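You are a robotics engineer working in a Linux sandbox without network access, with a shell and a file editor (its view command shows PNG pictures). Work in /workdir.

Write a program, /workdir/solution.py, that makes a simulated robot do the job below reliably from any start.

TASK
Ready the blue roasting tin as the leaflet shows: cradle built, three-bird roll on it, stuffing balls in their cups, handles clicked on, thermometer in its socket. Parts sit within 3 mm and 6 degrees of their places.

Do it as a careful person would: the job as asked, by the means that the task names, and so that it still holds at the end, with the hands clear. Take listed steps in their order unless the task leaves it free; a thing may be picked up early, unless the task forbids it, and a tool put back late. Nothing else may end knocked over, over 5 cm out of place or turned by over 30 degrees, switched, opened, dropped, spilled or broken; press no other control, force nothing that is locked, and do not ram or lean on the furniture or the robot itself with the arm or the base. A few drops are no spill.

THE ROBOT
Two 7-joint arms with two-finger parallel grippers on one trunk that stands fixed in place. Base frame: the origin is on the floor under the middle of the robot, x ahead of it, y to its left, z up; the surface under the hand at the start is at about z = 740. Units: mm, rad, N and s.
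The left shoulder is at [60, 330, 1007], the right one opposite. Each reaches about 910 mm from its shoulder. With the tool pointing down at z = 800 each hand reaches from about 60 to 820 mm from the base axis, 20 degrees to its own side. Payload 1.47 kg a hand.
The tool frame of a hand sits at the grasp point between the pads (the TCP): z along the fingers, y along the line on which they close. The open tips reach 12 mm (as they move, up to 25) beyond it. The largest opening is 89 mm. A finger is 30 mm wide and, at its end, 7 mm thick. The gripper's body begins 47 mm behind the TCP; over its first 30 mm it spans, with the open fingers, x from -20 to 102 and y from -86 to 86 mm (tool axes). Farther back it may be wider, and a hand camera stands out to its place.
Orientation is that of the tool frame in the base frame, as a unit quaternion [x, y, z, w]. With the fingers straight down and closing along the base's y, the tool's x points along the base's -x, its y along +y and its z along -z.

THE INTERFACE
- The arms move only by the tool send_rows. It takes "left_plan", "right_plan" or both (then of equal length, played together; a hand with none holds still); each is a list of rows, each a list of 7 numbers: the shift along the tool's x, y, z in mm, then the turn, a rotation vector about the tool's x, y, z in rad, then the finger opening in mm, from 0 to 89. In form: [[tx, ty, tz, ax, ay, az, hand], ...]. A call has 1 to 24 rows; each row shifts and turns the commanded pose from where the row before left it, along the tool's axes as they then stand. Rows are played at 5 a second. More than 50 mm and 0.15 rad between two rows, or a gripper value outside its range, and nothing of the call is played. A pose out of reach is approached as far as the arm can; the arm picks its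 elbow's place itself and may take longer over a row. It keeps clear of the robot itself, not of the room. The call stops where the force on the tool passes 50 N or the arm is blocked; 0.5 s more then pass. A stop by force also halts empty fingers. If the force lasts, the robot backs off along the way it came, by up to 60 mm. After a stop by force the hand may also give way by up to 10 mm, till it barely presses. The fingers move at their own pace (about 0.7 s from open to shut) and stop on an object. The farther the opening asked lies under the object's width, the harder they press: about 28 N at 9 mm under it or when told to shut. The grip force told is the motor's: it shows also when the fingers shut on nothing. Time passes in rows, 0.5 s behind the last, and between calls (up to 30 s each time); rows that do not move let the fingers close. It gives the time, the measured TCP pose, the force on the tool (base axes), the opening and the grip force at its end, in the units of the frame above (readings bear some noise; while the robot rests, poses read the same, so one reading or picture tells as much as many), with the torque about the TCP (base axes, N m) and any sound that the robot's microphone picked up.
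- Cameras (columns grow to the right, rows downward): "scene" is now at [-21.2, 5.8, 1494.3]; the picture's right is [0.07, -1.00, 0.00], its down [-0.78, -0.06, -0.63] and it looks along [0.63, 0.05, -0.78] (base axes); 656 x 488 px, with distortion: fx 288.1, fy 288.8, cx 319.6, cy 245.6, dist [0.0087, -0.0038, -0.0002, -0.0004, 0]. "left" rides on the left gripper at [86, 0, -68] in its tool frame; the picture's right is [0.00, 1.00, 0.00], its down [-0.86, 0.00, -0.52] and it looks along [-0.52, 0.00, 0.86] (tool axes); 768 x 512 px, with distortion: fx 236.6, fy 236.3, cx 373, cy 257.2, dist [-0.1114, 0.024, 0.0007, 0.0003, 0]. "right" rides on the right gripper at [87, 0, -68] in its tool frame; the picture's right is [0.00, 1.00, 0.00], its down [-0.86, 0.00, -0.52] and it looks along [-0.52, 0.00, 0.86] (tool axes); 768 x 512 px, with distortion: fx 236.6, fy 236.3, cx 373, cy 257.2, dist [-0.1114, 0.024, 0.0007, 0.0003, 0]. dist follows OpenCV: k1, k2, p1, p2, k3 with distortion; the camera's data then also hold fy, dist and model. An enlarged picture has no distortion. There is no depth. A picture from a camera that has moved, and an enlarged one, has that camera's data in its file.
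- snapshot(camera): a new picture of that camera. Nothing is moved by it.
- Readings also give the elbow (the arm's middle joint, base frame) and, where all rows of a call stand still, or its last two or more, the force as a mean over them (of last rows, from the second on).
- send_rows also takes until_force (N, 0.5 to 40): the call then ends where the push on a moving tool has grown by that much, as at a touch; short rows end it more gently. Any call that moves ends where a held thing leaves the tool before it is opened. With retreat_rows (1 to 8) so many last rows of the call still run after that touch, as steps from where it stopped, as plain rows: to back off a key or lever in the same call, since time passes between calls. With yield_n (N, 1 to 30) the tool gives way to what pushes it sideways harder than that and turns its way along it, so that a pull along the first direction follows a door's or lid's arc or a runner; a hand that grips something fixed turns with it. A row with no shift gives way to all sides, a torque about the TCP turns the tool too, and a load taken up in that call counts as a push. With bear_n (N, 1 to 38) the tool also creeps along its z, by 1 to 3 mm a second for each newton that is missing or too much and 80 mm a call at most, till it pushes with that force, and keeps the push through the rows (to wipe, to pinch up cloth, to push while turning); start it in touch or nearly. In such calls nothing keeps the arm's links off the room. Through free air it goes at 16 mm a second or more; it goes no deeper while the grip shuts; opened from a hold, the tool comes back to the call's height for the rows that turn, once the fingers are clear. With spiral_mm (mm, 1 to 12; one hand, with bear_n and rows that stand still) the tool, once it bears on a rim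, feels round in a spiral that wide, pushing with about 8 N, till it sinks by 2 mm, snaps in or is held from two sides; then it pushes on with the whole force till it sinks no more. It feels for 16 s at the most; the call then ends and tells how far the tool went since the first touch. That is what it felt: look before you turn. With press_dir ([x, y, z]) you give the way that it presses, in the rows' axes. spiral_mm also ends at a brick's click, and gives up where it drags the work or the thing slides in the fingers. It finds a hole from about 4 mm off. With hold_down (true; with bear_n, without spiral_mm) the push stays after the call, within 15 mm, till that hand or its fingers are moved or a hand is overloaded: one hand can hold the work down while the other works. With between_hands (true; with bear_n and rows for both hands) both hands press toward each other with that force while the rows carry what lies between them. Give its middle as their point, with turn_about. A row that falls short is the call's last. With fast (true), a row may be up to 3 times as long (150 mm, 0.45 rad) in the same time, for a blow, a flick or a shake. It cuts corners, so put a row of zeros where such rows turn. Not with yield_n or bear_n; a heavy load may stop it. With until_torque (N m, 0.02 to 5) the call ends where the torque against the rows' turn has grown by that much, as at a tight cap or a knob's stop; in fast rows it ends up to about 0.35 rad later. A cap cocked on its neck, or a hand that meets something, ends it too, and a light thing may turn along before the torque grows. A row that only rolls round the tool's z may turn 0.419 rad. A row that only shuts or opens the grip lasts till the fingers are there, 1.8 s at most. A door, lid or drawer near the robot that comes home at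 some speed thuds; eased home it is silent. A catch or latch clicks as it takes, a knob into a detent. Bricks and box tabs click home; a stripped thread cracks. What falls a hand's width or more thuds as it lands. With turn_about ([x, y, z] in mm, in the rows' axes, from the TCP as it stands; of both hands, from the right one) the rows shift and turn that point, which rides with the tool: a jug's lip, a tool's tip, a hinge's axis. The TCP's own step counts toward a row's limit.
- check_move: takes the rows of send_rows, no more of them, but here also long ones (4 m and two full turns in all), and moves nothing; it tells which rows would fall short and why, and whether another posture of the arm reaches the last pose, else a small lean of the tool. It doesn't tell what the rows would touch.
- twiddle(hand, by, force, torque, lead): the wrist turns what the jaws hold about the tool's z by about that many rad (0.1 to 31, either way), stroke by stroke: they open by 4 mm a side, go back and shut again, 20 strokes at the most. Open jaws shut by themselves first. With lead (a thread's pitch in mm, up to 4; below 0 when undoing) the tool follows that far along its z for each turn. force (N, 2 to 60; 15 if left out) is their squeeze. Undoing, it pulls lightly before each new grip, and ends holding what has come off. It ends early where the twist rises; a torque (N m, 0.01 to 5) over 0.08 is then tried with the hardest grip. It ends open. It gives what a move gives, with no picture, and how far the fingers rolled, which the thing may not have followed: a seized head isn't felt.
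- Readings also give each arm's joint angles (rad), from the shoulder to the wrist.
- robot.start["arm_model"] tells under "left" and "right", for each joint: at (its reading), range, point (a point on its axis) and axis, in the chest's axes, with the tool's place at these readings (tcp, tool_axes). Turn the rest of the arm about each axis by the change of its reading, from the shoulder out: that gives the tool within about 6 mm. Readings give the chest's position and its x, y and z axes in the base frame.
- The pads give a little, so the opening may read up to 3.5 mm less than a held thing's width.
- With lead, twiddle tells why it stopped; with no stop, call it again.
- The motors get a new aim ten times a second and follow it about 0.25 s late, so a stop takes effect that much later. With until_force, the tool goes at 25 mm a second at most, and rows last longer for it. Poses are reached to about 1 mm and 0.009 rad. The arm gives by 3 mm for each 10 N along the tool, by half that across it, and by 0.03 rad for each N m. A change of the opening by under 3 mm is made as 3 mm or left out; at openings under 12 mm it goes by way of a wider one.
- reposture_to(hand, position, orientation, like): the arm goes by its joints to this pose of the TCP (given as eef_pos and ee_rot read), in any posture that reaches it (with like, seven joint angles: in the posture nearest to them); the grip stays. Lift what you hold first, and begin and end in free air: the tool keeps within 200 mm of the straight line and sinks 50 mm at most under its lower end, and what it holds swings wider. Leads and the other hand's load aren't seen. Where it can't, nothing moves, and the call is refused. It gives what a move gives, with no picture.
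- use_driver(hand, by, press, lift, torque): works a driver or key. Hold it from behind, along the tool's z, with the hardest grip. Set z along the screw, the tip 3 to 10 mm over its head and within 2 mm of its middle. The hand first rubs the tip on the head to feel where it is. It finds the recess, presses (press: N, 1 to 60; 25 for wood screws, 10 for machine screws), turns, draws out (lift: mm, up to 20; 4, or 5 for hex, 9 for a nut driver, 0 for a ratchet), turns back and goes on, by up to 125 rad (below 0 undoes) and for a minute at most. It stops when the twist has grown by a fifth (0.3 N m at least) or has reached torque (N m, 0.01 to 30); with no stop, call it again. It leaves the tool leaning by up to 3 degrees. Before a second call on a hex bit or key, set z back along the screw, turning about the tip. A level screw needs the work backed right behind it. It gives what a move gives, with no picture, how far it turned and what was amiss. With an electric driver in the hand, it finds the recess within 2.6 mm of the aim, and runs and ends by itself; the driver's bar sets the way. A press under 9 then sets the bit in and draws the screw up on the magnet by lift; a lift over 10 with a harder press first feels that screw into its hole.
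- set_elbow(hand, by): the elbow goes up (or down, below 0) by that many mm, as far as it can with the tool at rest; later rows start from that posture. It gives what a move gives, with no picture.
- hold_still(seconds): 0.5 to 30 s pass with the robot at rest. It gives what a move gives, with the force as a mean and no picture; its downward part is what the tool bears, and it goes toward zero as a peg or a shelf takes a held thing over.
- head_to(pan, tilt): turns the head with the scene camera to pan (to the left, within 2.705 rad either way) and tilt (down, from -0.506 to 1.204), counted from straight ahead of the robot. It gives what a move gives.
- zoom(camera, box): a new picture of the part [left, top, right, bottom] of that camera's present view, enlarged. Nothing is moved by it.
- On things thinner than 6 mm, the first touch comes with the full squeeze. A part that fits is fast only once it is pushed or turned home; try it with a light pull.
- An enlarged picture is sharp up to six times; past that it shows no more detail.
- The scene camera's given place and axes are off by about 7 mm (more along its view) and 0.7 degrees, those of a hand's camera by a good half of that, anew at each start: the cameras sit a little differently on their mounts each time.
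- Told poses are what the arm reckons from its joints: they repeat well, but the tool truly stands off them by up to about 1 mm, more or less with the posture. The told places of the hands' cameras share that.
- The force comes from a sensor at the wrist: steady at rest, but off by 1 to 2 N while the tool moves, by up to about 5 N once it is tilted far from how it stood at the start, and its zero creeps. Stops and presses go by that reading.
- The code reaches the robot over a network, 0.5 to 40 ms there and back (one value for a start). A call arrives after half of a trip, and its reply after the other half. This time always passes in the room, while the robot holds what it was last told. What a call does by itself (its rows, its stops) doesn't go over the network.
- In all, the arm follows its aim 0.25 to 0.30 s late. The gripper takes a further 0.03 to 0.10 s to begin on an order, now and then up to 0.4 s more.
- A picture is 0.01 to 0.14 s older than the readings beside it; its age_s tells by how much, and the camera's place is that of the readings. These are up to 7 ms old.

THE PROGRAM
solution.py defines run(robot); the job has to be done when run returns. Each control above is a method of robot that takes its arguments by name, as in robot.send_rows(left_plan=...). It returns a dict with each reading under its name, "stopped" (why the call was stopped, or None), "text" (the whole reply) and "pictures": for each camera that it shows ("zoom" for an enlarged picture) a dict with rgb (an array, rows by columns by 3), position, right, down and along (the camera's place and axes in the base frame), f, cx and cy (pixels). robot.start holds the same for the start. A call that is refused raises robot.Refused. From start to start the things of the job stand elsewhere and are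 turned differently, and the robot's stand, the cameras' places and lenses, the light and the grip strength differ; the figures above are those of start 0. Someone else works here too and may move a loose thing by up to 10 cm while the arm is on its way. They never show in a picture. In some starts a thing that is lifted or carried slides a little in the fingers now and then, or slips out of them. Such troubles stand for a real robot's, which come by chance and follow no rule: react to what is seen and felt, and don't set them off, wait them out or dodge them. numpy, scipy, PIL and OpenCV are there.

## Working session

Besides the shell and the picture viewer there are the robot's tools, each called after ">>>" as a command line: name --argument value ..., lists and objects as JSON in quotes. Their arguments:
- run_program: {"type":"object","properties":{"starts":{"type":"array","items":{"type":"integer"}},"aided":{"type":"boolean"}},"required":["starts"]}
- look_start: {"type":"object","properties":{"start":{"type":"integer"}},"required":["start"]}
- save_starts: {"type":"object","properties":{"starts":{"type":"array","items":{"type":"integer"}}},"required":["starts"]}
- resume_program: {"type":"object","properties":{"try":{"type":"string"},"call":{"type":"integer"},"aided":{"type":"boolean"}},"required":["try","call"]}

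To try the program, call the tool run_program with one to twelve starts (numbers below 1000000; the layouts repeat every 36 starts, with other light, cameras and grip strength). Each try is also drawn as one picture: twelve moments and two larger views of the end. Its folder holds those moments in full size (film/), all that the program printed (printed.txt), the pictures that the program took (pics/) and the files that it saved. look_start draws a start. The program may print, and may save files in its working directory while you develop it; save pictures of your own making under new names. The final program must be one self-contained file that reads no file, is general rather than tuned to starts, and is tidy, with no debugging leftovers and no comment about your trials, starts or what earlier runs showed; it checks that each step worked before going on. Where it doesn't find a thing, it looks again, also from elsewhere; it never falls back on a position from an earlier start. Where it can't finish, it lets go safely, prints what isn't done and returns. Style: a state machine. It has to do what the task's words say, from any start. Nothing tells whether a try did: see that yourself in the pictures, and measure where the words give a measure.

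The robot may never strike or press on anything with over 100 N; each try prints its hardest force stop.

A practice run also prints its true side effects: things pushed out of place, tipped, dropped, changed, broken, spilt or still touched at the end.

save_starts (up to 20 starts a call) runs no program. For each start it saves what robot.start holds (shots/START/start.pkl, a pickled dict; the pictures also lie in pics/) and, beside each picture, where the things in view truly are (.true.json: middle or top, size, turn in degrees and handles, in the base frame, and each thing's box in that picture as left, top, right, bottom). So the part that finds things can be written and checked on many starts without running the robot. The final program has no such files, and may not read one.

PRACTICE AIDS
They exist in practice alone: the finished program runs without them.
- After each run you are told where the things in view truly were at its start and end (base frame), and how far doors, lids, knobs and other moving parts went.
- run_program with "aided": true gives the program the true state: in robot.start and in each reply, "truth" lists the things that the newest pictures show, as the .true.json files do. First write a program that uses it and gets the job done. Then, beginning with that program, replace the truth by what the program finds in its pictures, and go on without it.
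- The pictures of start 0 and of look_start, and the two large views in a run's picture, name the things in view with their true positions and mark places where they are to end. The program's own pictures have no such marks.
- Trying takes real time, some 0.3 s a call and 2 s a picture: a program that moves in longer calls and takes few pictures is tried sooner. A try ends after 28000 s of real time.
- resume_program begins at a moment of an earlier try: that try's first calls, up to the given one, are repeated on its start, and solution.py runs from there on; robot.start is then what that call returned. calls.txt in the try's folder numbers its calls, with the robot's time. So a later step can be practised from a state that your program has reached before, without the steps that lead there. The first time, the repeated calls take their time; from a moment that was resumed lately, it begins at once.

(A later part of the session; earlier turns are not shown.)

```bash
cd /workdir; cat src/30_picture.py src/35_find.py
```

```text
# ---------------------------------------------------------------- pictures and model fitting

def camera_pose(data):
    T = shift(*data["position"])
    u, _, v = np.linalg.svd(np.array([data["right"], data["down"], data["along"]]).T)
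    T[:3, :3] = u @ v
    return T


class Picture:
    """An enlarged, undistorted picture. screens are solids (base frame) that may stand in the way."""

    def __init__(self, data, mount=np.eye(4)):
        self.rgb = np.ascontiguousarray(data["rgb"])
        self.told = camera_pose(data)
        self.pose = self.told @ mount
        self.f, self.centre = data["f"], np.array([data["cx"], data["cy"]])
        self.screens = self.fingers = []
        self.size = np.array(self.rgb.shape[1::-1])
        self.tone = cv2.GaussianBlur(np.log(self.rgb.astype(np.float32) + 25), (0, 0), 0.9)
        self.fields = {}

    @property
    def eye(self):
        return self.pose[:3, 3]

    def project(self, points, pose=None):
        local = carry(inverse(self.pose if pose is None else pose), points)
        return self.f * local[..., :2] / np.maximum(local[..., 2:], 1.0) + self.centre

    def rays(self, pixels):
        pixels = (np.asarray(pixels, float) - self.centre) / self.f
        return unit(np.concatenate([pixels, np.ones_like(pixels[..., :1])], -1)) @ self.pose[:3, :3].T

    def at_height(self, pixels, z):
        rays = self.rays(pixels)
        return self.eye + rays * (z - self.eye[2]) / np.minimum(rays[..., 2:], -0.02)

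    def scale(self, point):
        """Pixels per mm at a point."""
        return self.f / max((point - self.eye) @ self.pose[:3, 2], 10.0)

    def shows(self, pixels, border=4):
        return ((pixels >= border) & (pixels < self.size - border)).all(-1)

    def field(self, blur):
        """Edge direction as a doubled-angle complex number: 1 long on a clear edge, 0 on a plain surface."""
        blur = round(blur * 2) / 2
        if blur not in self.fields:
            if blur:
                field = cv2.GaussianBlur(self.field(0).view(np.float32).reshape(*self.size[::-1], 2), (0, 0), blur)
            else:
                gx, gy = (cv2.Sobel(self.tone, -1, *d, scale=0.125) for d in ((1, 0), (0, 1)))
                xx, yy, xy = (cv2.GaussianBlur((a * b).sum(2), (0, 0), 0.7) for a, b in ((gx, gx), (gy, gy), (gx, gy)))
                floor = 8 * np.median((xx + yy)[::4, ::4]) + 2e-4
                field = np.dstack([xx - yy, 2 * xy]) / (xx + yy + floor)[..., None]
            self.fields[blur] = np.ascontiguousarray(field, np.float32).view(np.complex64)[..., 0]
        return self.fields[blur]

    def outline(self, shape, T, most=None, framed=True, screened=True):
        """The shape's edges that this picture shows: points (shape frame), pixels and normals."""
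        eye = carry(inverse(T), self.eye)
        points, tangents = shape.edges(eye)
        pixels = self.project(carry(T, points))
        keep = (self.shows(pixels) | (not framed)) & (np.abs((unit(points - eye) * tangents).sum(1)) < 0.95)
        keep[keep] = ~hidden(points[keep], eye, shape.solids)
        keep[keep] = ~hidden(carry(T, points[keep]), self.eye, self.screens * screened, 1.0)
        index = np.flatnonzero(keep)
        if most and len(index) > most:
            index = index[np.linspace(0, len(index) - 1, most).astype(int)]
        along = unit(self.project(carry(T, points[index] + 0.2 * tangents[index])) - pixels[index])
        return points[index], pixels[index], along[:, ::-1] * [-1, 1]

    def without(self, things):
        """A copy that lacks the edges which these things account for."""
        field, masks = self.field(0), np.zeros((12, *self.size[::-1]), np.uint8)
        for thing in things:
            _, pixels, normals = self.outline(thing.kind.shape, thing.pose)
            scale = self.scale(thing.pose[:3, 3])
            headings = np.rint(np.arctan2(normals[:, 1], normals[:, 0]) * 12 / np.pi).astype(int) % 12
            for pixel, along, heading in zip(pixels, 2 * scale * normals[:, ::-1] * [1, -1], headings):
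                cv2.line(masks[heading], *np.rint([pixel - along, pixel + along]).astype(int).tolist(), 1, int(4 * scale) + 1)
        masks = masks | np.roll(masks, 1, 0) | np.roll(masks, -1, 0)
        headings = np.rint(np.angle(field) * 6 / np.pi).astype(int) % 12
        rest = copy.copy(self)
        rest.fields = {0: field * (np.take_along_axis(masks, headings[None], 0)[0] == 0)}
        return rest

    def agreement(self, pixels, normals, blur=0.0):
        """Per edge point: 1 where the picture has an edge in that direction, about 0 elsewhere."""
        u, v = np.moveaxis(np.clip(np.rint(pixels), 0, self.size - 1).astype(np.int32), -1, 0)
        return (self.field(blur)[v, u] * (normals[..., 0] - 1j * normals[..., 1]) ** 2).real * self.shows(pixels, 1)

    def matches(self, shape, T, reach):
        """For each shown edge point, the picture's edge across it, at most reach pixels away."""
        points, pixels, normals = self.outline(shape, T)
        if not len(points):
            return points, pixels, normals, np.zeros(0)
        steps = np.arange(-int(reach) - 3, int(reach) + 3.01, 0.5)
        profile = 0
        for side in (-2, 0, 2):
            grid = ((pixels + side * normals[:, ::-1] * [1, -1])[:, None] + steps[:, None] * normals[:, None])
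            profile = profile + cv2.remap(self.tone, grid.astype(np.float32), None, cv2.INTER_LINEAR,
                                          borderMode=cv2.BORDER_REPLICATE) / 3
        slope = np.linalg.norm(profile[:, 4:] - profile[:, :-4], axis=2) / 2
        steps = steps[3:-3]
        left, middle, right = slope[:, :-2], slope[:, 1:-1], slope[:, 2:]
        merit = np.sqrt(middle) * np.exp(-0.5 * (steps / reach) ** 2) * ((middle >= left) & (middle > right))
        row, best = np.arange(len(points)), merit.argmax(1)
        left, middle, right = left[row, best], middle[row, best], right[row, best]
        offset = steps[best] + 0.25 * (right - left) / np.maximum(2 * middle - left - right, 1e-6)
        found = pixels + offset[:, None] * normals
        weight = self.agreement(found, normals).clip(0) * (merit[row, best] > 0)
        keep = weight > 0.15
        return points[keep], found[keep], normals[keep], weight[keep]


def from_above(pictures, low, high, scale=1.25):
    """Pictures from one place, joined into one that looks straight down on the table between low and high."""
    eye = pictures[0].eye
    data = dict(position=eye, right=-Y, down=-X, along=-Z, f=scale * (eye[2] - TABLE),
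                cx=scale * (high[1] - eye[1]), cy=scale * (high[0] - eye[0]))
    size = (int(scale * (high[1] - low[1])), int(scale * (high[0] - low[0])))

    def lens(f, cx, cy):
        return np.array([[f, 0, cx], [0, f, cy], [0, 0, 1.0]])

    rays = camera_pose(data)[:3, :3] @ np.linalg.inv(lens(data["f"], data["cx"], data["cy"]))
    total = np.zeros((*size[::-1], 4), np.float32)
    for picture in pictures:
        across, down = (np.minimum(np.arange(n), np.arange(n)[::-1]).clip(2, 40) - 2 for n in picture.size)
        weight = (np.outer(down, across)[..., None] ** 2).astype(np.float32)
        layer = cv2.warpPerspective(np.dstack([picture.rgb * weight, weight]),
                                    lens(picture.f, *picture.centre) @ picture.pose[:3, :3].T @ rays, size,
                                    flags=cv2.INTER_LINEAR | cv2.WARP_INVERSE_MAP)
        total += layer
    return Picture(dict(data, rgb=(total[..., :3] / np.maximum(total[..., 3:], 1e-3)).astype(np.uint8)))


def misfit(picture, match, T, camera=None):
    """Robust residuals (pixels) of matched edges for a pose of the shape, and of the camera."""
    points, pixels, normals, weight = match
    error = ((picture.project(carry(T, points), camera) - pixels) * normals).sum(1)
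    return np.sign(error) * np.sqrt(weight * np.log1p(error ** 2))


def support(pictures, shape, T):
    """How much of the shape's outline the pictures bear out, from 0 to 1."""
    values = np.concatenate([p.agreement(*p.outline(shape, T)[1:]) for p in pictures])
    return values.sum() / (len(values) + 8)


def search(pictures, shape, T, span, grain=0.7):
    """The best pose within span (mm and degrees along and about the shape's axes) of T, coarse to fine."""
    span = np.array(span, float)
    random = np.random.default_rng(0)
    size = np.sqrt((shape.edges(carry(inverse(T), pictures[0].eye))[0] ** 2).mean(0))
    lever = np.r_[1, 1, 1, np.radians(np.sqrt((size ** 2).sum() - size ** 2)).clip(0.1)]
    views = [(p, *p.outline(shape, T, 260)) for p in pictures]
    views = [view for view in views if len(view[1])]
    if not views:
        return T
    step = grain
    while np.prod(np.ceil(2 * span * lever / step).clip(1)) > 5000:
        step *= 1.15
    counts = np.ceil(2 * span * lever / step).clip(1).astype(int)
    trials = np.array(list(itertools.product(*[(np.arange(n) + 0.5) / n * 2 - 1 for n in counts]))) * span
    while True:
        turns = Rotation.from_rotvec(trials[:, 3:], degrees=True).as_matrix().astype(np.float32)
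        score = 0
        for picture, points, _, normals in views:
            M = (inverse(picture.pose) @ T).astype(np.float32)
            local = points.astype(np.float32) @ (M[:3, :3] @ turns).transpose(0, 2, 1) + carry(M, trials[:, None, :3])
            pixels = picture.f * local[..., :2] / np.maximum(local[..., 2:], 1) + picture.centre
            blur = min(0.4 * step * picture.scale(T[:3, 3]), 14)
            score = score + picture.agreement(pixels, normals, blur).sum(1)
        best = trials[np.argsort(-score)[:30]]
        if step <= grain:
            return T @ twist(best[0])
        spread = np.minimum(0.8 * step / lever, span)
        trials = np.r_[best, (best[:, None] + random.uniform(-1, 1, (len(best), 40, 6)) * spread).reshape(-1, 6)]
        step *= 0.55


def refine(pictures, shape, T, span, prior=None):
    """T fitted to the edges nearby; it stays near prior, the more so the smaller span is."""
    span = np.array(span, float)
    free = span > 0
    prior = T if prior is None else prior
    v = untwist(inverse(prior) @ T)

    def pose(values):
        v[free] = values
        return prior @ twist(v)

    for reach in (1.2, 0.8, 0.6):
        found = [(p, p.matches(shape, T, max(1.5, reach * p.scale(T[:3, 3])))) for p in pictures]
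        result = least_squares(lambda values: np.concatenate(
            [misfit(p, m, pose(values)) for p, m in found] + [4 * values / span[free]]),
            v[free].copy(), method="lm", max_nfev=80, ftol=1e-4)
        T = pose(result.x)
    return T


def locate(pictures, shape, T, span, grain=0.7):
    """The pose near T that fits the pictures best, and its support."""
    T = refine(pictures, shape, search(pictures, shape, T, span, grain), span, T)
    return T, support(pictures, shape, T)


# ---------------------------------------------------------------- finding things on the table

def morph(mask, operation, size):
    return cv2.morphologyEx(mask.astype(np.uint8), operation, np.ones((size, size), np.uint8)) > 0


class Overview:
    """A picture from above, with colour masks. What has been accounted for is wiped from it."""

    def __init__(self, picture):
        self.picture, self.whole = copy.copy(picture), picture
        self.free = np.ones(picture.rgb.shape[:2], bool)
        self.wipe(morph(picture.rgb.max(2) == 0, cv2.MORPH_DILATE, 9))
        red, green, blue = np.moveaxis(cv2.GaussianBlur(picture.tone, (0, 0), 1.2), 2, 0)
        tints = np.stack([red - blue, green - (red + blue) / 2, (red + green + blue) / 3])
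        plain = self.free & (np.abs(tints[0] - np.median(tints[0][self.free])) < 0.1)
        warm, green, light = tints - np.median(tints[:, plain], axis=1)[:, None, None]
        brown = morph((warm > 0.12) & (green > -0.17) & (green < -0.005) & (light < -0.1), cv2.MORPH_OPEN, 3)
        self.masks = {
            "blue": morph(morph(warm < -0.25, cv2.MORPH_OPEN, 5), cv2.MORPH_CLOSE, 110),
            "white": morph(light > 0.15, cv2.MORPH_CLOSE, 50),
            "red": morph((green < -0.17) & (warm > 0.35), cv2.MORPH_CLOSE, 9),
            "brown": morph(brown, cv2.MORPH_CLOSE, 9),
            "rack": morph(morph(brown, cv2.MORPH_CLOSE, 35), cv2.MORPH_DILATE, 21),
            "crust": (warm > 0.2) & (green > -0.03) & (green < 0.11) & (light < 0.35),
            "meat": morph((warm > 0.17) & (np.abs(green) < 0.07) & (light > 0.05), cv2.MORPH_CLOSE, 7),
            "tinted": morph((warm > 0.2) | (np.abs(green) > 0.07), cv2.MORPH_OPEN, 5)}

    def wipe(self, mask):
        self.free &= ~mask
        self.picture.fields = {0: self.picture.field(0) * self.free}

    def cover(self, thing):
        mask = np.zeros(self.free.shape, np.uint8)
        cv2.fillConvexPoly(mask, cv2.convexHull(self.picture.project(thing.skin).astype(np.int32)), 1)
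        self.wipe(morph(mask, cv2.MORPH_DILATE, 7))

    def sample(self, mask, points):
        pixels = self.picture.project(points)
        u, v = np.moveaxis(np.clip(np.rint(pixels), 0, self.picture.size - 1).astype(np.int32), -1, 0)
        return mask[v, u] & self.picture.shows(pixels, 0)

    def seeds(self, kind, sign):
        """The pixels on which the origin of such a thing could be."""
        if sign == "lines":
            return np.abs(self.picture.field(7)) > 0.12
        if sign == "edges":
            return cv2.GaussianBlur(np.abs(self.picture.field(0)), (0, 0), 8) > 0.12
        if sign == "corners":
            mixed = cv2.GaussianBlur(np.abs(self.picture.field(1)), (0, 0), 13) - np.abs(self.picture.field(13))
            return mixed > max(0.05, 1.6 * np.median(mixed[self.free]))
        breadth = np.median(np.ptp(kind.shape.skin, axis=0)) if sign == kind.colour else 0
        return morph(self.masks[sign] & self.free, cv2.MORPH_ERODE, int(breadth * 0.4) + 1)

    def leads(self, kind, sign, rests, low, high, tumbled=False):
        """Scores and rough poses between low and high at which the picture looks like this kind of thing, the best first."""
        picture, shape, seeds = self.picture, kind.shape, self.seeds(kind, sign)
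        middle, size = shape.skin.mean(0), np.ptp(shape.skin, axis=0).max()
        step, period = max(3.0, size / 55), 360 if tumbled and kind is FRAME else kind.period
        yaws = np.linspace(0, period, int(np.radians(period) * size / 3 / step) + 1, endpoint=False)
        grid = np.stack(np.meshgrid(np.arange(low[0], high[0], step), np.arange(low[1], high[1], step), [TABLE]), -1)
        grid, leads = grid.reshape(-1, 3), []
        field = np.pad(picture.field(0.4 * step * picture.scale(grid[0])), 1)
        for rest in rests:
            origins = grid[self.sample(seeds, grid + rest[:3, 3])]
            tiles = np.floor((origins[:, :2] - low) / (130 if tumbled else 260)) @ [100, 1]
            for tile, yaw in itertools.product(np.unique(tiles), yaws):
                spots = origins[tiles == tile]
                T = flat(*spots.mean(0), yaw) @ rest
                offsets = (spots - spots.mean(0))[:, None]
                points, pixels, normals = picture.outline(shape, T, 70, framed=False, screened=False)
                scales = (picture.f / (picture.eye[2] - carry(T, points)[:, 2])).astype(np.float32)
                u, v = ((np.float32(pixels[:, k] + 1.5) - np.float32(offsets[..., 1 - k]) * scales)
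                        .clip(0, picture.size[k] + 1).astype(np.int32) for k in (0, 1))
                scores = (field[v, u] @ np.complex64((normals @ [1, -1j]) ** 2)).real / max(len(points), 1)
                if kind.colour:
                    inner = carry(T, 0.85 * shape.skin[::len(shape.skin) // 30] + 0.15 * middle)
                    scores *= self.sample(self.masks[kind.colour], inner + offsets).mean(1)
                for _ in range(kind.count + 1):
                    k = scores.argmax()
                    leads.append((scores[k], shift(*offsets[k, 0]) @ T))
                    scores[np.linalg.norm(offsets[:, 0] - offsets[k, 0], axis=1) < 14] = -1
        return sorted((lead for lead in leads if lead[0] > 0.25 * kind.proof), key=lambda lead: -lead[0])

    def hunt(self, kind, low, high, count=1, others=(), wipe=True):
        """Up to count things of a kind, clear of each other and of the others. The usual ways to lie come first."""
        things = []
        for sign, rests in kind.rests.items():
            tried, wanted = {}, count - len(things)
            for _, T in self.leads(kind, sign, rests, np.array(low), np.array(high)) if wanted else ():
                if len(tried) < 2 * wanted + 3 and not any(overlap(Thing(kind, T), other)
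                                                           for other in (*tried, *things, *others)):
                    T, proof = locate([self.picture], kind.shape, T, level_span(T, 5, 5 * bool(kind.period)), 1.0)
                    tried[Thing(kind, T)] = proof
            log(kind.name, sign, [round(float(v), 2) for v in tried.values()])  #dev
            for thing in sorted(tried, key=tried.get, reverse=True):
                if len(things) < count and tried[thing] > kind.proof and not any(overlap(thing, t) for t in things):
                    things.append(thing)
            for thing in things if wipe else ():
                self.cover(thing)
        return things

    def lumps(self):
        """Points on whatever coloured things are left: the flat brown racks, and the rest as tall as it may be."""
        picture = self.picture
        pixels = np.stack(np.meshgrid(*(np.arange(2, n, 5) for n in picture.size)), -1).reshape(-1, 2)
        racks = morph(self.masks["brown"] & self.free, cv2.MORPH_OPEN, 13)
        spots = picture.at_height(pixels, TABLE + 7)
        points = [spots[self.sample(racks, spots)]]
        other = morph(morph(self.masks["tinted"] & self.free & ~self.masks["rack"], cv2.MORPH_OPEN, 9),
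                      cv2.MORPH_CLOSE, 15)
        spots = picture.at_height(pixels, TABLE)
        for _ in range(12):
            spots = spots[self.sample(other, spots)] + [0, 0, 6]
            points.append(spots)
        return np.concatenate(points)


def level_span(T, slide, spin, rise=0.0, tilt=0.0):
    """A span for locate: slide and spin on the floor, rise and tilt off it."""
    span = np.repeat([slide, tilt], 3).astype(float)
    upward = np.abs(T[2, :3]).argmax()
    span[upward], span[3 + upward] = rise, spin
    return span


def overlap(a, b):
    """Whether two things would take up the same room."""
    if np.linalg.norm(a.pose[:3, 3] - b.pose[:3, 3]) > 300:
        return False
    return (cKDTree(b.skin).query(a.skin[::3], distance_upper_bound=6)[0] < 6).mean() > 0.08


def ball_in(picture, centre):
    """The ray to the middle of the ball near centre, its outline (mm, about the middle) and how sure that is."""
    warmth = cv2.GaussianBlur(picture.tone[..., 0] - picture.tone[..., 2], (0, 0), 0.35 * picture.scale(centre))
    angles = np.radians(np.arange(0, 360, 6))
    spokes, distance = np.c_[np.cos(angles), np.sin(angles)], np.linalg.norm(centre - picture.eye)
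    for reach in (12, 6, 3, 3):
        disc = axes_pose(centre, picture.pose[:3, 0], centre - picture.eye)
        radii = np.arange(15.6 - reach - 1, 15.6 + reach + 1, 0.1)
        points = centre + (spokes @ disc[:3, :2].T)[:, None] * radii[:, None]
        pixels = picture.project(points)
        profile = cv2.remap(warmth, pixels.astype(np.float32), None, cv2.INTER_LINEAR, borderMode=cv2.BORDER_REPLICATE)
        drop = profile[:, :-20] - profile[:, 20:]
        rows, best = np.arange(len(angles)), drop.argmax(1)
        shown = picture.shows(pixels[rows, best + 20]) & ~hidden(points[:, len(radii) // 2], picture.eye,
                                                                 picture.screens, 1.0)
        good = shown & (drop[rows, best] > 0.08)
        if good.sum() < 15:
            return disc[:3, 2], spokes * 15.6, 0.0
        rim = spokes[good] * radii[best[good] + 10, None]
        fit = least_squares(lambda v: np.r_[np.linalg.norm(rim - v[:2], axis=1) - v[2], (v[2] - 15.6) * (reach > 3) * 9],
                            [0, 0, 15.6], loss="cauchy", f_scale=1.5)
        centre = picture.eye + distance * unit(carry(disc, (*fit.x[:2], 0)) - picture.eye)
    close = np.abs(fit.fun[:-1]) < 2.2
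    return unit(centre - picture.eye), (rim - fit.x[:2])[close], close.sum() / shown.sum() * (abs(fit.x[2] - 15.6) < 2)


def locate_ball(pictures, T, span):
    """Like locate, for the lumpy balls: where the rays to their middles meet."""
    weights, sums, proofs = np.diag((0.4 / np.maximum(span[:3], 0.05)) ** 2), np.zeros(3), []
    for picture in pictures:
        ray, _, proof = ball_in(picture, T[:3, 3])
        across = (np.eye(3) - np.outer(ray, ray)) * (proof > BALL.proof)
        weights, sums = weights + across, sums + across @ (picture.eye - T[:3, 3])
        proofs.append(proof)
    return shift(*np.linalg.solve(weights, sums)) @ T, max(proofs)


def calibrate(*targets):
    """The mount of the camera that saw the targets, and how far each of them stands off its expected pose.

    A target is a shape, how far off it may be (mm, degrees) and its views: a picture, the expected and the seen pose."""
    slack = np.array([(6, 6, 12, 0.7, 0.7, 0.7)] + [target[1] for target in targets], float)
    views = [(k, shape, *view) for k, (shape, _, some) in enumerate(targets, 1) for view in some]
    v = np.zeros(slack.size)

    def poses(values):
        return [twist(row) for row in values.reshape(-1, 6) * slack]

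    def residuals(values):
        offs = poses(values)
        return np.concatenate([misfit(p, match, expected @ offs[k], p.told @ offs[0])
                               for (k, _, p, expected, _), match in zip(views, found)] + [2 * values])

    for reach in (1.2, 1.0, 0.7, 0.6):
        found = [p.matches(shape, seen, max(1.5, reach * p.scale(seen[:3, 3]))) for _, shape, p, _, seen in views]
        v = least_squares(residuals, v, method="lm", max_nfev=1500, ftol=1e-5).x
        views = [(k, shape, p, expected, expected @ poses(v)[k]) for k, shape, p, expected, _ in views]
        for view in views:
            view[2].pose = view[2].told @ poses(v)[0]
    return poses(v)


def finger_views(pictures):
    """Views of the open fingers for calibrate, from the pictures of one hand's camera."""
    bare = [copy.copy(picture) for picture in pictures]
    for picture in bare:
        picture.screens = []
    offs = [inverse(p.tool) @ locate([p], FINGERS, p.tool, [9, 9, 12, 0, 0, 1], 0.5)[0] for p in bare]
    off = max(offs, key=lambda off: sum(support([p], FINGERS, p.tool @ off) for p in bare))
    return [(picture, picture.tool, picture.tool @ off) for picture in bare]
```

```bash
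cd /workdir; cat src/10_geom.py src/20_shape.py src/25_parts.py src/27_kinds.py
```

```text
import copy
import functools
import itertools
from collections import Counter
from contextlib import suppress
from dataclasses import dataclass
from enum import Enum, auto

import cv2
import numpy as np
from scipy.optimize import least_squares
from scipy.spatial import cKDTree
from scipy.spatial.transform import Rotation

# ---------------------------------------------------------------- rigid poses (4 x 4, mm)

X, Y, Z = np.eye(3)


def unit(v):
    v = np.asarray(v, float)
    return v / np.maximum(np.linalg.norm(v, axis=-1, keepdims=True), 1e-9)


def shift(x=0.0, y=0.0, z=0.0):
    T = np.eye(4)
    T[:3, 3] = x, y, z
    return T


def turn(axis, degrees):
    return twist([0, 0, 0, *(unit(axis) * degrees)])


def twist(v):
    """The pose with shift v[:3] and rotation vector v[3:] (degrees)."""
    T = shift(*v[:3])
    T[:3, :3] = cv2.Rodrigues(np.radians(np.asarray(v[3:], float)))[0]
    return T


def untwist(T):
    return np.r_[T[:3, 3], Rotation.from_matrix(T[:3, :3]).as_rotvec(degrees=True)]


def inverse(T):
    out = np.eye(4)
    out[:3, :3] = T[:3, :3].T
    out[:3, 3] = -T[:3, :3].T @ T[:3, 3]
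    return out


def carry(T, points):
    return np.asarray(points, float) @ T[:3, :3].T + T[:3, 3]


def flat(x, y, z, yaw):
    return shift(x, y, z) @ turn(Z, yaw)


def yaw_of(T):
    return np.degrees(np.arctan2(T[1, 0], T[0, 0]))


def wrap(degrees, period=360.0):
    return (degrees + period / 2) % period - period / 2


def apart(A, B):
    """Distance (mm) and angle (degrees) between two poses."""
    v = untwist(inverse(A) @ B)
    return np.linalg.norm(v[:3]), np.linalg.norm(v[3:])


def axes_pose(origin, x, z):
    z = unit(z)
    x = unit(x - z * (z @ x))
    T = shift(*origin)
    T[:3, :3] = np.c_[x, np.cross(z, x), z]
    return T


# ---------------------------------------------------------------- shapes

class Shape:
    """A part in its own frame: points on its edges, the convex solids that can hide them, and points on its skin."""

    PLANES = 14

    def __init__(self, spacing=3.0, mesh=5.0):
        self.spacing, self.mesh = spacing, mesh
        self.skin = np.zeros((0, 3))
        self.points = np.zeros((0, 3))
        self.tangents = np.zeros((0, 3))
        self.rounds = np.zeros((0, 7))
        self.solids = np.zeros((0, self.PLANES, 4))

    def _steps(self, length):
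        n = max(1, int(round(length / self.spacing + 0.013)))
        return (np.arange(n)[:, None] + 0.5) / n

    def line(self, corners, T=np.eye(4), closed=False):
        corners = carry(T, corners)
        ends = np.roll(corners, -1, axis=0)
        for a, b in list(zip(corners, ends))[:None if closed else -1]:
            points = a + self._steps(np.linalg.norm(b - a)) * (b - a)
            self.points = np.r_[self.points, points]
            self.tangents = np.r_[self.tangents, np.tile(unit(b - a), (len(points), 1))]
        return self

    def circle(self, radius, z, T=np.eye(4), first=0.0, sweep=360.0):
        a = np.radians(first + sweep * self._steps(max(np.radians(sweep) * radius, sweep / 36 * self.spacing)))
        self.points = np.r_[self.points, carry(T, np.c_[radius * np.cos(a), radius * np.sin(a), a * 0 + z])]
        self.tangents = np.r_[self.tangents, np.c_[-np.sin(a), np.cos(a), a * 0] @ T[:3, :3].T]
        return self

    def prism(self, outline, z0, z1, T=np.eye(4)):
        """A solid over a convex, anticlockwise outline."""
        outline = np.asarray(outline, float)
        self._cover(outline, z0, z1, T)
        side = unit(np.roll(outline, -1, axis=0) - outline)
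        normals = np.r_[np.c_[side[:, 1], -side[:, 0], side[:, 0] * 0], [Z, -Z]]
        offsets = np.r_[(normals[:-2, :2] * outline).sum(1), z1, -z0]
        normals = normals @ T[:3, :3].T
        planes = np.c_[normals, offsets + normals @ T[:3, 3]]
        self.solids = np.r_[self.solids, planes[np.arange(self.PLANES) % len(planes)][None]]
        return self

    def _cover(self, outline, z0, z1, T):
        def spread(a, b):
            return np.linspace(a, b, int(np.linalg.norm(np.subtract(b, a)) / self.mesh) + 2)

        rim = np.concatenate([spread(a, b)[:-1] for a, b in zip(outline, np.roll(outline, -1, axis=0))])
        grid = np.stack(np.meshgrid(*map(spread, outline.min(0), outline.max(0))), -1)[1:-1, 1:-1].reshape(-1, 2)
        inner = grid[[cv2.pointPolygonTest(outline.astype(np.float32), tuple(p), False) > 0 for p in grid]]
        layers = [(rim, z) for z in spread(z0, z1)] + [(inner, z0), (inner, z1)]
        self.skin = np.concatenate([self.skin] + [carry(T, np.c_[xy, np.full(len(xy), z)]) for xy, z in layers])

    def box(self, low, high, T=np.eye(4), edges=False):
        (x0, y0, z0), (x1, y1, z1) = np.minimum(low, high), np.maximum(low, high)
        outline = [(x0, y0), (x1, y0), (x1, y1), (x0, y1)]
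        if edges:
            self.extrusion(outline, z0, z1, T)
        return self.prism(outline, z0, z1, T)

    def extrusion(self, outline, z0, z1, T=np.eye(4)):
        for z in (z0, z1):
            self.line([(x, y, z) for x, y in outline], T, closed=True)
        for x, y in outline:
            self.line([(x, y, z0), (x, y, z1)], T)
        return self

    def cylinder(self, radius, z0, z1, T=np.eye(4), rims=(0, 1)):
        for k in rims:
            self.circle(radius, (z0, z1)[k], T)
        middles = carry(T, np.array([0, 0, z0]) + self._steps(z1 - z0) * [0, 0, z1 - z0])
        self.rounds = np.r_[self.rounds, np.c_[middles, np.tile([*T[:3, 2], radius], (len(middles), 1))]]
        a = np.radians(np.arange(12) * 30)
        return self.prism(np.c_[np.cos(a), np.sin(a)] * radius, z0, z1, T)

    def solids_at(self, T):
        normals = self.solids[..., :3] @ T[:3, :3].T
        return np.concatenate([normals, (self.solids[..., 3] + normals @ T[:3, 3])[..., None]], -1)

    def add(self, other, T=np.eye(4)):
        self.skin = np.r_[self.skin, carry(T, other.skin)]
        self.points = np.r_[self.points, carry(T, other.points)]
        self.tangents = np.r_[self.tangents, other.tangents @ T[:3, :3].T]
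        r = other.rounds
        self.rounds = np.r_[self.rounds, np.c_[carry(T, r[:, :3]), r[:, 3:6] @ T[:3, :3].T, r[:, 6]]]
        self.solids = np.r_[self.solids, other.solids_at(T)]
        return self

    def edges(self, eye):
        """Edge points and tangents, with the outlines of the round parts as seen from eye."""
        middles, axes, radii = self.rounds[:, :3], self.rounds[:, 3:6], self.rounds[:, 6:]
        sight = eye - middles
        sight -= axes * (sight * axes).sum(1, keepdims=True)
        sine = np.minimum(radii / np.maximum(np.linalg.norm(sight, axis=1, keepdims=True), 1e-6), 1)
        near = middles + radii * sine * unit(sight)
        side = radii * np.sqrt(1 - sine ** 2) * np.cross(axes, unit(sight))
        return np.r_[self.points, near + side, near - side], np.r_[self.tangents, axes, axes]


class Sphere(Shape):
    def __init__(self, radius):
        super().__init__()
        self.radius = radius
        for z in (0.3, 0.65, 0.95):
            self.cylinder(radius * np.sqrt(1.05 - z * z), -z * radius, z * radius, rims=())
        self.skin = unit(self.skin) * radius

    def edges(self, eye):
        sine = self.radius / np.linalg.norm(eye)
        rim = Shape(2.0).circle(self.radius * np.sqrt(1 - sine ** 2), self.radius * sine,
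                                axes_pose((0, 0, 0), np.cross(eye, (0.1, 1, 0)), eye))
        return rim.points, rim.tangents


def hidden(points, eye, solids, margin=-0.2):
    """Which points lie behind (or in) one of the solids, grown by margin."""
    out = np.zeros(len(points), bool)
    for planes in solids:
        room = planes[:, 3] + margin - points @ planes[:, :3].T
        rate = (eye - points) @ planes[:, :3].T
        t = room / np.where(np.abs(rate) < 1e-9, 1e-9, rate)
        out |= np.where(rate < -1e-9, t, 0).max(1).clip(0) < np.where(rate >= -1e-9, t, 1).min(1).clip(None, 1)
    return out


# ---------------------------------------------------------------- the kit, measured in mm

TABLE = 740.0
ALONG_X = axes_pose((0, 0, 0), Y, X)
HALF_TURNS = [np.eye(4), turn(Z, 180)]
CUPS = [(x, y) for x in (-99, -33, 33, 99) for y in (-85.7, 85.7)]
NOTCHES = [(0, 25.4), (21, 35.9), (-21, 35.9), (41.8, 42.0), (-41.8, 42.0)]
SLOT_X, SOCKET_X, TIN_FLOOR = 95.0, 129.3, 4.0


def tin_shape():
    """Origin on the table under the middle, x toward the thermometer's socket."""
    s = Shape(3.0)
    for radius, (k, (x, y)) in itertools.product((15, 12), enumerate([(135, 95), (95, 135)] * 2)):
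        corner = turn(Z, 90 * k) @ shift(x, y)
        s.circle(radius, 28.85, corner, 0, 90).line([(radius, 0, 28.85), (radius, -2 * y, 28.85)], corner)
    for k in (1, -1):
        s.box((-147, k * 107, 0), (147, k * 110, 28.6)).box((k * 147, -107, 0), (k * 150, 107, 28.6))
    for x, y in CUPS:
        s.circle(17.55, 9, shift(x, y)).circle(14.6, 9, shift(x, y))
    s.skin = np.r_[s.skin, s.points]
    for x, k in itertools.product((SLOT_X, -SLOT_X), (1, -1)):
        at = shift(x) @ np.diag([1.0, k, 1.0, 1.0])
        s.line([(-3.35, 58.25, 22.8), (3.35, 58.25, 22.8)], at)
        for j in (1, -1):
            s.box((x + j * 3.35, k * 29.85, 3), (x + j * 7.75, k * 62.5, 19.8))
            s.box((x + j * 5.4, k * 29.85, 3), (x + j * 7.75, k * 62.5, 22.8))
            s.line([(j * 5.4, 58.25, 22.8), (j * 5.4, 29.85, 22.8), (j * 7.75, 29.85, 22.8), (j * 7.75, 62.5, 22.8),
                    (0, 62.5, 22.8)], at)
            s.line([(j * 3.35, 58.25, 19.8), (j * 3.35, 29.85, 19.8)], at)
    s.cylinder(9.6, 3, 34.2, shift(SOCKET_X), rims=())
    return s.circle(8.5, 36, shift(SOCKET_X)).circle(4.3, 34.2, shift(SOCKET_X))


def frame_shape():
    """Origin in the middle of the lower edge, x across the plate."""
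    s = Shape(2.0)
    half = [(57.8, 0), (57.8, 75.2), (47.85, 75.2), (46.05, 38.7), (37.5, 38.7), (37.5, 44.1), (34.75, 48.3),
            (28.15, 48.3), (25.4, 44.1), (25.4, 32.6), (16.6, 32.6), (16.6, 38.05), (13.85, 42.25), (7.2, 42.25),
            (4.45, 38.05), (4.45, 22.1)]
    s.extrusion(half + [(-y, z) for y, z in half[::-1]], -3, 3, ALONG_X).box((-3, -57.8, 0), (3, 57.8, 22.1))
    for k in (1, -1):
        for y0, y1, z in ((4.45, 57.8, 32.6), (25.4, 57.8, 38.7), (4.45, 16.6, 38.05), (25.4, 37.5, 44.1),
                          (7.2, 13.85, 42.25), (28.15, 34.75, 48.3), (47.85, 57.8, 75.2)):
            s.box((-3, k * y0, 22), (3, k * y1, z))
        s.cylinder(3, 75.2, 86, shift(0, k * 53), rims=(1,)).circle(2, 87, shift(0, k * 53))
    return s


def rod_shape():
    s = Shape(3.0).cylinder(3.25, -101, 101, ALONG_X, rims=())
    s.spacing = 1.0
    return s.cylinder(5.9, 101.6, 107.4, ALONG_X).cylinder(5.9, -107.4, -101.6, ALONG_X)


def handle_shape():
    s = Shape(3.0).box((-66, -9, -7.5), (66, 9, 7.5), edges=True)
    s.spacing = 1.0
    for x, z in itertools.product((53, -53), (7.5, -7.5)):
        s.circle(3.3, z, shift(x))
    return s


def thermometer_shape():
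    """Origin in the middle of the head, the stem along -z."""
    return Shape(2.0).cylinder(19.5, -5.7, 5.7).circle(17.7, 6.7).cylinder(4, -63, -5.7, rims=(0,))


def stand_shape():
    return Shape(2.0).cylinder(28, 0, 5).cylinder(11, 5, 33).circle(4.4, 32)


def roll_shape():
    s = Shape(3.0).cylinder(28.9, -66, 66, ALONG_X, rims=()).cylinder(25.5, -73, 73, ALONG_X, rims=())
    s.rounds, s.solids[0, :, 3] = s.rounds[s.rounds[:, 6] > 28], s.solids[0, :, 3] - 1
    for x, side in itertools.product((-54.8, -27.4, 0, 27.4, 54.8), (0.9, -0.9)):
        s.circle(28.8, x + side, ALONG_X)
    return s.cylinder(23.8, -77.5, -73, ALONG_X, rims=(0,)).cylinder(23.8, 73, 77.5, ALONG_X, rims=(1,))


def squashed_roll_shape():
    s, section = Shape(3.0), np.diag([1, 0.85, 1.0, 1]) @ ALONG_X
    for x, radius in ((-77.5, 22.3), (-55, 28.3), (-27.5, 28.3), (0, 28.3), (27.5, 28.3), (55, 28.3), (77.5, 22.3)):
        s.circle(radius, x, section)
    a = np.radians(np.arange(12) * 30)
    return s.prism(np.c_[24 * np.cos(a), 28 * np.sin(a)], -70, 70, ALONG_X)


def tray_shape():
    s = Shape(4.0)
    for k in (1, -1):
        s.line([(-100, k * 119, 11), (100, k * 119, 11)]).line([(k * 119, -100, 11), (k * 119, 100, 11)])
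    s.skin = np.r_[s.points, s.points * [0.96, 0.96, 0.8]]
    return s


def rack_shape(half, rail, height):
    """A plate with two rails along y."""
    s = Shape(4.0).box((-half[0], -half[1], 0), (*half, 7.5), edges=True)
    for k in (1, -1):
        s.box((k * rail[0], -half[1], 7), (k * rail[1], half[1], height))
    return s


def leaflet_shape():
    """Origin in the middle of the lower edge; the board leans back toward +x."""
    board = Shape(5.0, 12.0).box((0, -210, 0), (1, 210, 305), turn(Y, 17.5), edges=True)
    return board.line([(0, -200, 9), (0, 200, 9)], turn(Y, 17.5))


def fingers_shape():
    """The edges of the fully open fingers that the hand's own camera sees, in the tool frame."""
    s = Shape(1.0)
    for ends, k in itertools.product((((15, 46.7, 10.3), (15, 50.6, 10.3)), ((12, 44.7, 10.8), (-12, 44.7, 10.8)),
                                      ((15, 52, 11), (15, 52, -1)), ((15, 44.3, 8), (15, 44.3, -24)),
                                      ((9, 57.35, 0), (9, 57.55, -22))), (1, -1)):
        s.line(np.multiply(ends, (1, k, 1)))
    return s


def room_shape():
    """Origin on the table's near left corner; its skin is the side wall with the window sill, and the back wall."""
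    s = Shape(6.0).line([(0, -900, 0), (0, 0, 0), (807, 0, 0), (807, -200, 0)])
    s.skin = (Shape(mesh=16.0).prism([(-400, 0), (807, 0), (807, 0.1)], 0, 640).box((-400, -68, 225), (365, 0, 255))
              .prism([(807, 0), (807, -1000), (807.1, 0)], 0, 400)).skin
    return s


def fingertips(gap):
    """How far the fingertips reach beyond the tool's origin at an opening."""
    return np.sqrt(55 ** 2 - (gap / 2 - 9) ** 2) - 30


@dataclass(eq=False)
class Grip:
    """A pose of the tool in a thing's frame, and how wide the thing is there. A rough grip only serves to shift it."""

    pose: np.ndarray
    width: float
    cost: float
    rough: bool


@dataclass(eq=False)
class Kind:
    """A sort of thing.

    rests: the ways it lies on a floor at z = 0, under the sign by which it is then first noticed.
    period: the turn on the floor after which it looks the same. proof: the least support that counts as seen.
    twins: moves that leave it the same. The fingers come wider than a grip's width by margin, shut under it by bite (food
    only so far that it keeps no dent) and let go by slack. squashed: how it looks in the fingers, if they change it.
    sidestep leads from one close look at it to the next (tool axes). tumbles: more ways it may lie after a fall."""

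    name: str
    shape: Shape
    rests: dict
    period: float
    colour: str = ""
    proof: float = 0.4
    count: int = 1
    twins: list = ()
    grips: list = ()
    margin: float = 10.0
    bite: float = 10.0
    slack: float = 10.0
    squashed: "Kind" = None
    spin_axis: int = None
    sidestep: tuple = (0, 45, 0)
    tumbles: list = ()

    def locate(self, pictures, T, span, grain=0.7):
        span = np.array(span, float)
        if self is BALL:
            return locate_ball(pictures, T, span)
        if self.spin_axis is not None:
            span[3 + self.spin_axis] = 0
        return locate(pictures, self.shape, T, span, grain)


@dataclass(eq=False)
class Thing:
    kind: Kind
    pose: np.ndarray

    @property
    def skin(self):
        return carry(self.pose, self.kind.shape.skin)

    @property
    def solids(self):
        return self.kind.shape.solids_at(self.pose)


def grips(width, depth, pitches=(0,), rolls=(0,), offsets=(0,), at=np.eye(4), cost=0.0, rough=False):
    """Grips from above that close along y, the fingertips depth beyond the point at."""
    return [Grip(at @ turn(X, 180) @ turn(Y, pitch) @ turn(X, roll) @ shift(offset, 0, depth - fingertips(width)),
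                 width, cost + 0.03 * abs(offset) + 0.01 * abs(roll), rough)
            for pitch, roll, offset in itertools.product(pitches, rolls, offsets)]


def spins(axis, angles, flips=(np.eye(4),)):
    return [turn(axis, angle) @ flip for angle in angles for flip in flips]


FINGERS = fingers_shape()
POST_GRIPS = [grip for y, (pitch, offset, depth) in itertools.product((52.3, -52.3), (
    (0, 0, 4), (25, 0, 8), (-25, 0, 8), (45, 15, 3), (-45, -15, 3), (55, 15, 2.6), (-55, -15, 2.6), (80, 8, 1.5), (-80, -8, 1.5)))
              for grip in grips(11, depth, (pitch,), offsets=(offset,), at=shift(0, y, 58), rough=True)]
ROOM = Kind("table", room_shape(), {}, 360)
LEAFLET = Kind("leaflet", leaflet_shape(), {}, 360)
TIN = Kind("tin", tin_shape(), {"blue": [np.eye(4)]}, 180, "blue", 0.3)
TRAY = Kind("tray", tray_shape(), {"white": [np.eye(4)]}, 90, "white")
STAND = Kind("stand", stand_shape(), {"brown": [np.eye(4)]}, 0, "brown", 0.5)
FRAME = Kind("frame", frame_shape(), {"rack": [shift(0, 0, 8)]}, 180, proof=0.36, count=2, twins=HALF_TURNS,
             grips=grips(6, 0, (0, 8, 16, -8, -16), at=flat(0, 0, 19, 90)) + POST_GRIPS, margin=14, slack=14,
             tumbles=[shift(0, 0, z) @ turn(Y, tilt) for z, tilt in ((1, 0), (3, 25), (3, 50), (3, 70), (3.5, 90), (22, 104))])
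ROD = Kind("rod", rod_shape(), {"rack": [shift(0, 0, 19.5)], "lines": [shift(0, 0, 6)]}, 180, proof=0.28, count=5,
           twins=spins(X, range(-30, 31, 5), HALF_TURNS),
           grips=grips(6.5, 9, (0, 10, -10)) + grips(6.5, 4, (0, 10, -10, 20, -20), cost=1.0)
           + grips(6.5, 4, (0, 15, -15), offsets=(20, -20, 40, -40, 60, -60), rough=True),
           margin=9, slack=9, spin_axis=0, tumbles=[shift(0, 0, z) @ turn(Y, tilt) for z, tilt in ((40, 0), (28, 12), (28, -12))])
ROLL = Kind("roll", roll_shape(), {"meat": [shift(0, 0, 28.3)]}, 180, "meat", 0.3,
            twins=spins(X, range(-20, 21, 5), HALF_TURNS), grips=grips(55.5, 8, (0, 10, -10, 20, -20)),
            margin=15, bite=9, slack=8, spin_axis=0, tumbles=[shift(0, 0, 60)],
            squashed=Kind("squashed roll", squashed_roll_shape(), {}, 180, proof=0.3, spin_axis=0))
BALL = Kind("ball", Sphere(15.5), {"crust": [shift(0, 0, 15.3)]}, 0, "crust", 0.45, count=8,
            twins=spins(Z, range(0, 360, 15)),
            grips=grips(31, 5, (0, 4, 7, 10, 16, 23, 30, -10), (0, 8, -8), (0, 4, -4))
            + grips(31, 3.5, (0, 4, 7, 10, 20), (15, -15), (0, 4), cost=0.5) + grips(31, 5, (38, 45), rough=True),
            margin=11, bite=2.6, slack=6, sidestep=(-70, 0, 0), tumbles=[shift(0, 0, 50)])
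HANDLE = Kind("handle", handle_shape(), {"red": [shift(0, 0, 7.5)]}, 180, "red", count=2, twins=HALF_TURNS,
              grips=grips(18, 0, (0, 10, -10, 20, -20))
              + grips(18, 0, (0, 20, -20), (10, -10, 15, -15, 20, -20), rough=True), slack=1.5,
              tumbles=[shift(0, 0, 9) @ turn(X, 90), shift(0, 0, 45), shift(0, 0, 25) @ turn(Y, 15), shift(0, 0, 25) @ turn(Y, -15)])
THERMOMETER = Kind("thermometer", thermometer_shape(),
                   {"corners": [shift(0, 0, 19.4) @ turn(Y, 90), shift(0, 0, 20.5) @ turn(Y, 74.7)]}, 360, proof=0.28,
                   twins=spins(Z, range(0, 360, 10)),
                   grips=grips(39, 6, (0, 10, 20, 30))
                   + grips(39, 7, (-22, -30, -38, -45, -52), offsets=(0, 6), cost=0.5)
                   + grips(39, 7, (36, 42, 48), offsets=(0, -6, 6), cost=0.5)
                   + grips(39, 5, (60, -60, 75, -75, 90, -90, 105, -105, 120, -120), rough=True)
                   + grips(13, -7, (0, 20, -20), at=turn(X, 90), rough=True),
                   margin=11, slack=5, spin_axis=2, tumbles=[shift(0, 0, 6.7) @ turn(Y, 180), shift(0, 0, 25) @ turn(Y, 125)])
PARTS = FRAME, ROD, ROLL, BALL, HANDLE, THERMOMETER


class Rack:
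    """The rack in which all the parts of a kind lie side by side: its own kind, their kind as one row, their slots."""

    def __init__(self, kind, shape, slots):
        self.kind, row = Kind("rack", shape, {}, 180), Shape()
        self.slots = [slot @ kind.rests["rack"][0] for slot in slots]
        for slot in self.slots:
            row.add(kind.shape, slot)
        self.row = Kind(kind.name + "s", row, {"rack": [np.eye(4)]}, 180, proof=kind.proof)


RACKS = {FRAME: Rack(FRAME, rack_shape((45, 50), (17, 31), 21), [shift(x) for x in (-24, 24)]),
         ROD: Rack(ROD, rack_shape((70, 77), (55, 65), 24), [shift(0, y) for y in range(-64, 65, 32)])}


@dataclass(eq=False)
class Place:
    """Where a part belongs in the tin's frame. It goes in from entry mm above; part is what sits there."""

    kind: Kind
    pose: np.ndarray
    entry: float
    part: Thing = None


def leaflet_steps():
    """The places of all parts, in the leaflet's order. Places in one list may be filled in any order."""
    rods = [Place(ROD, shift(0, y, TIN_FLOOR + z), 14) for y, z in NOTCHES]
    return [[Place(FRAME, shift(x, 0, TIN_FLOOR), 20) for x in (SLOT_X, -SLOT_X)],
            rods[:1], rods[1:3], rods[3:],
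            [Place(ROLL, shift(0, 0, TIN_FLOOR + 59.4), 3)],
            [Place(BALL, shift(x, y, TIN_FLOOR + 15.3), 3) for x, y in CUPS],
            [Place(HANDLE, flat(x, 0, TIN_FLOOR + 75.2 + 7.5, 90), 12) for x in (SLOT_X, -SLOT_X)],
            [Place(THERMOMETER, shift(SOCKET_X, 0, TIN_FLOOR + 63), 14)]]
```

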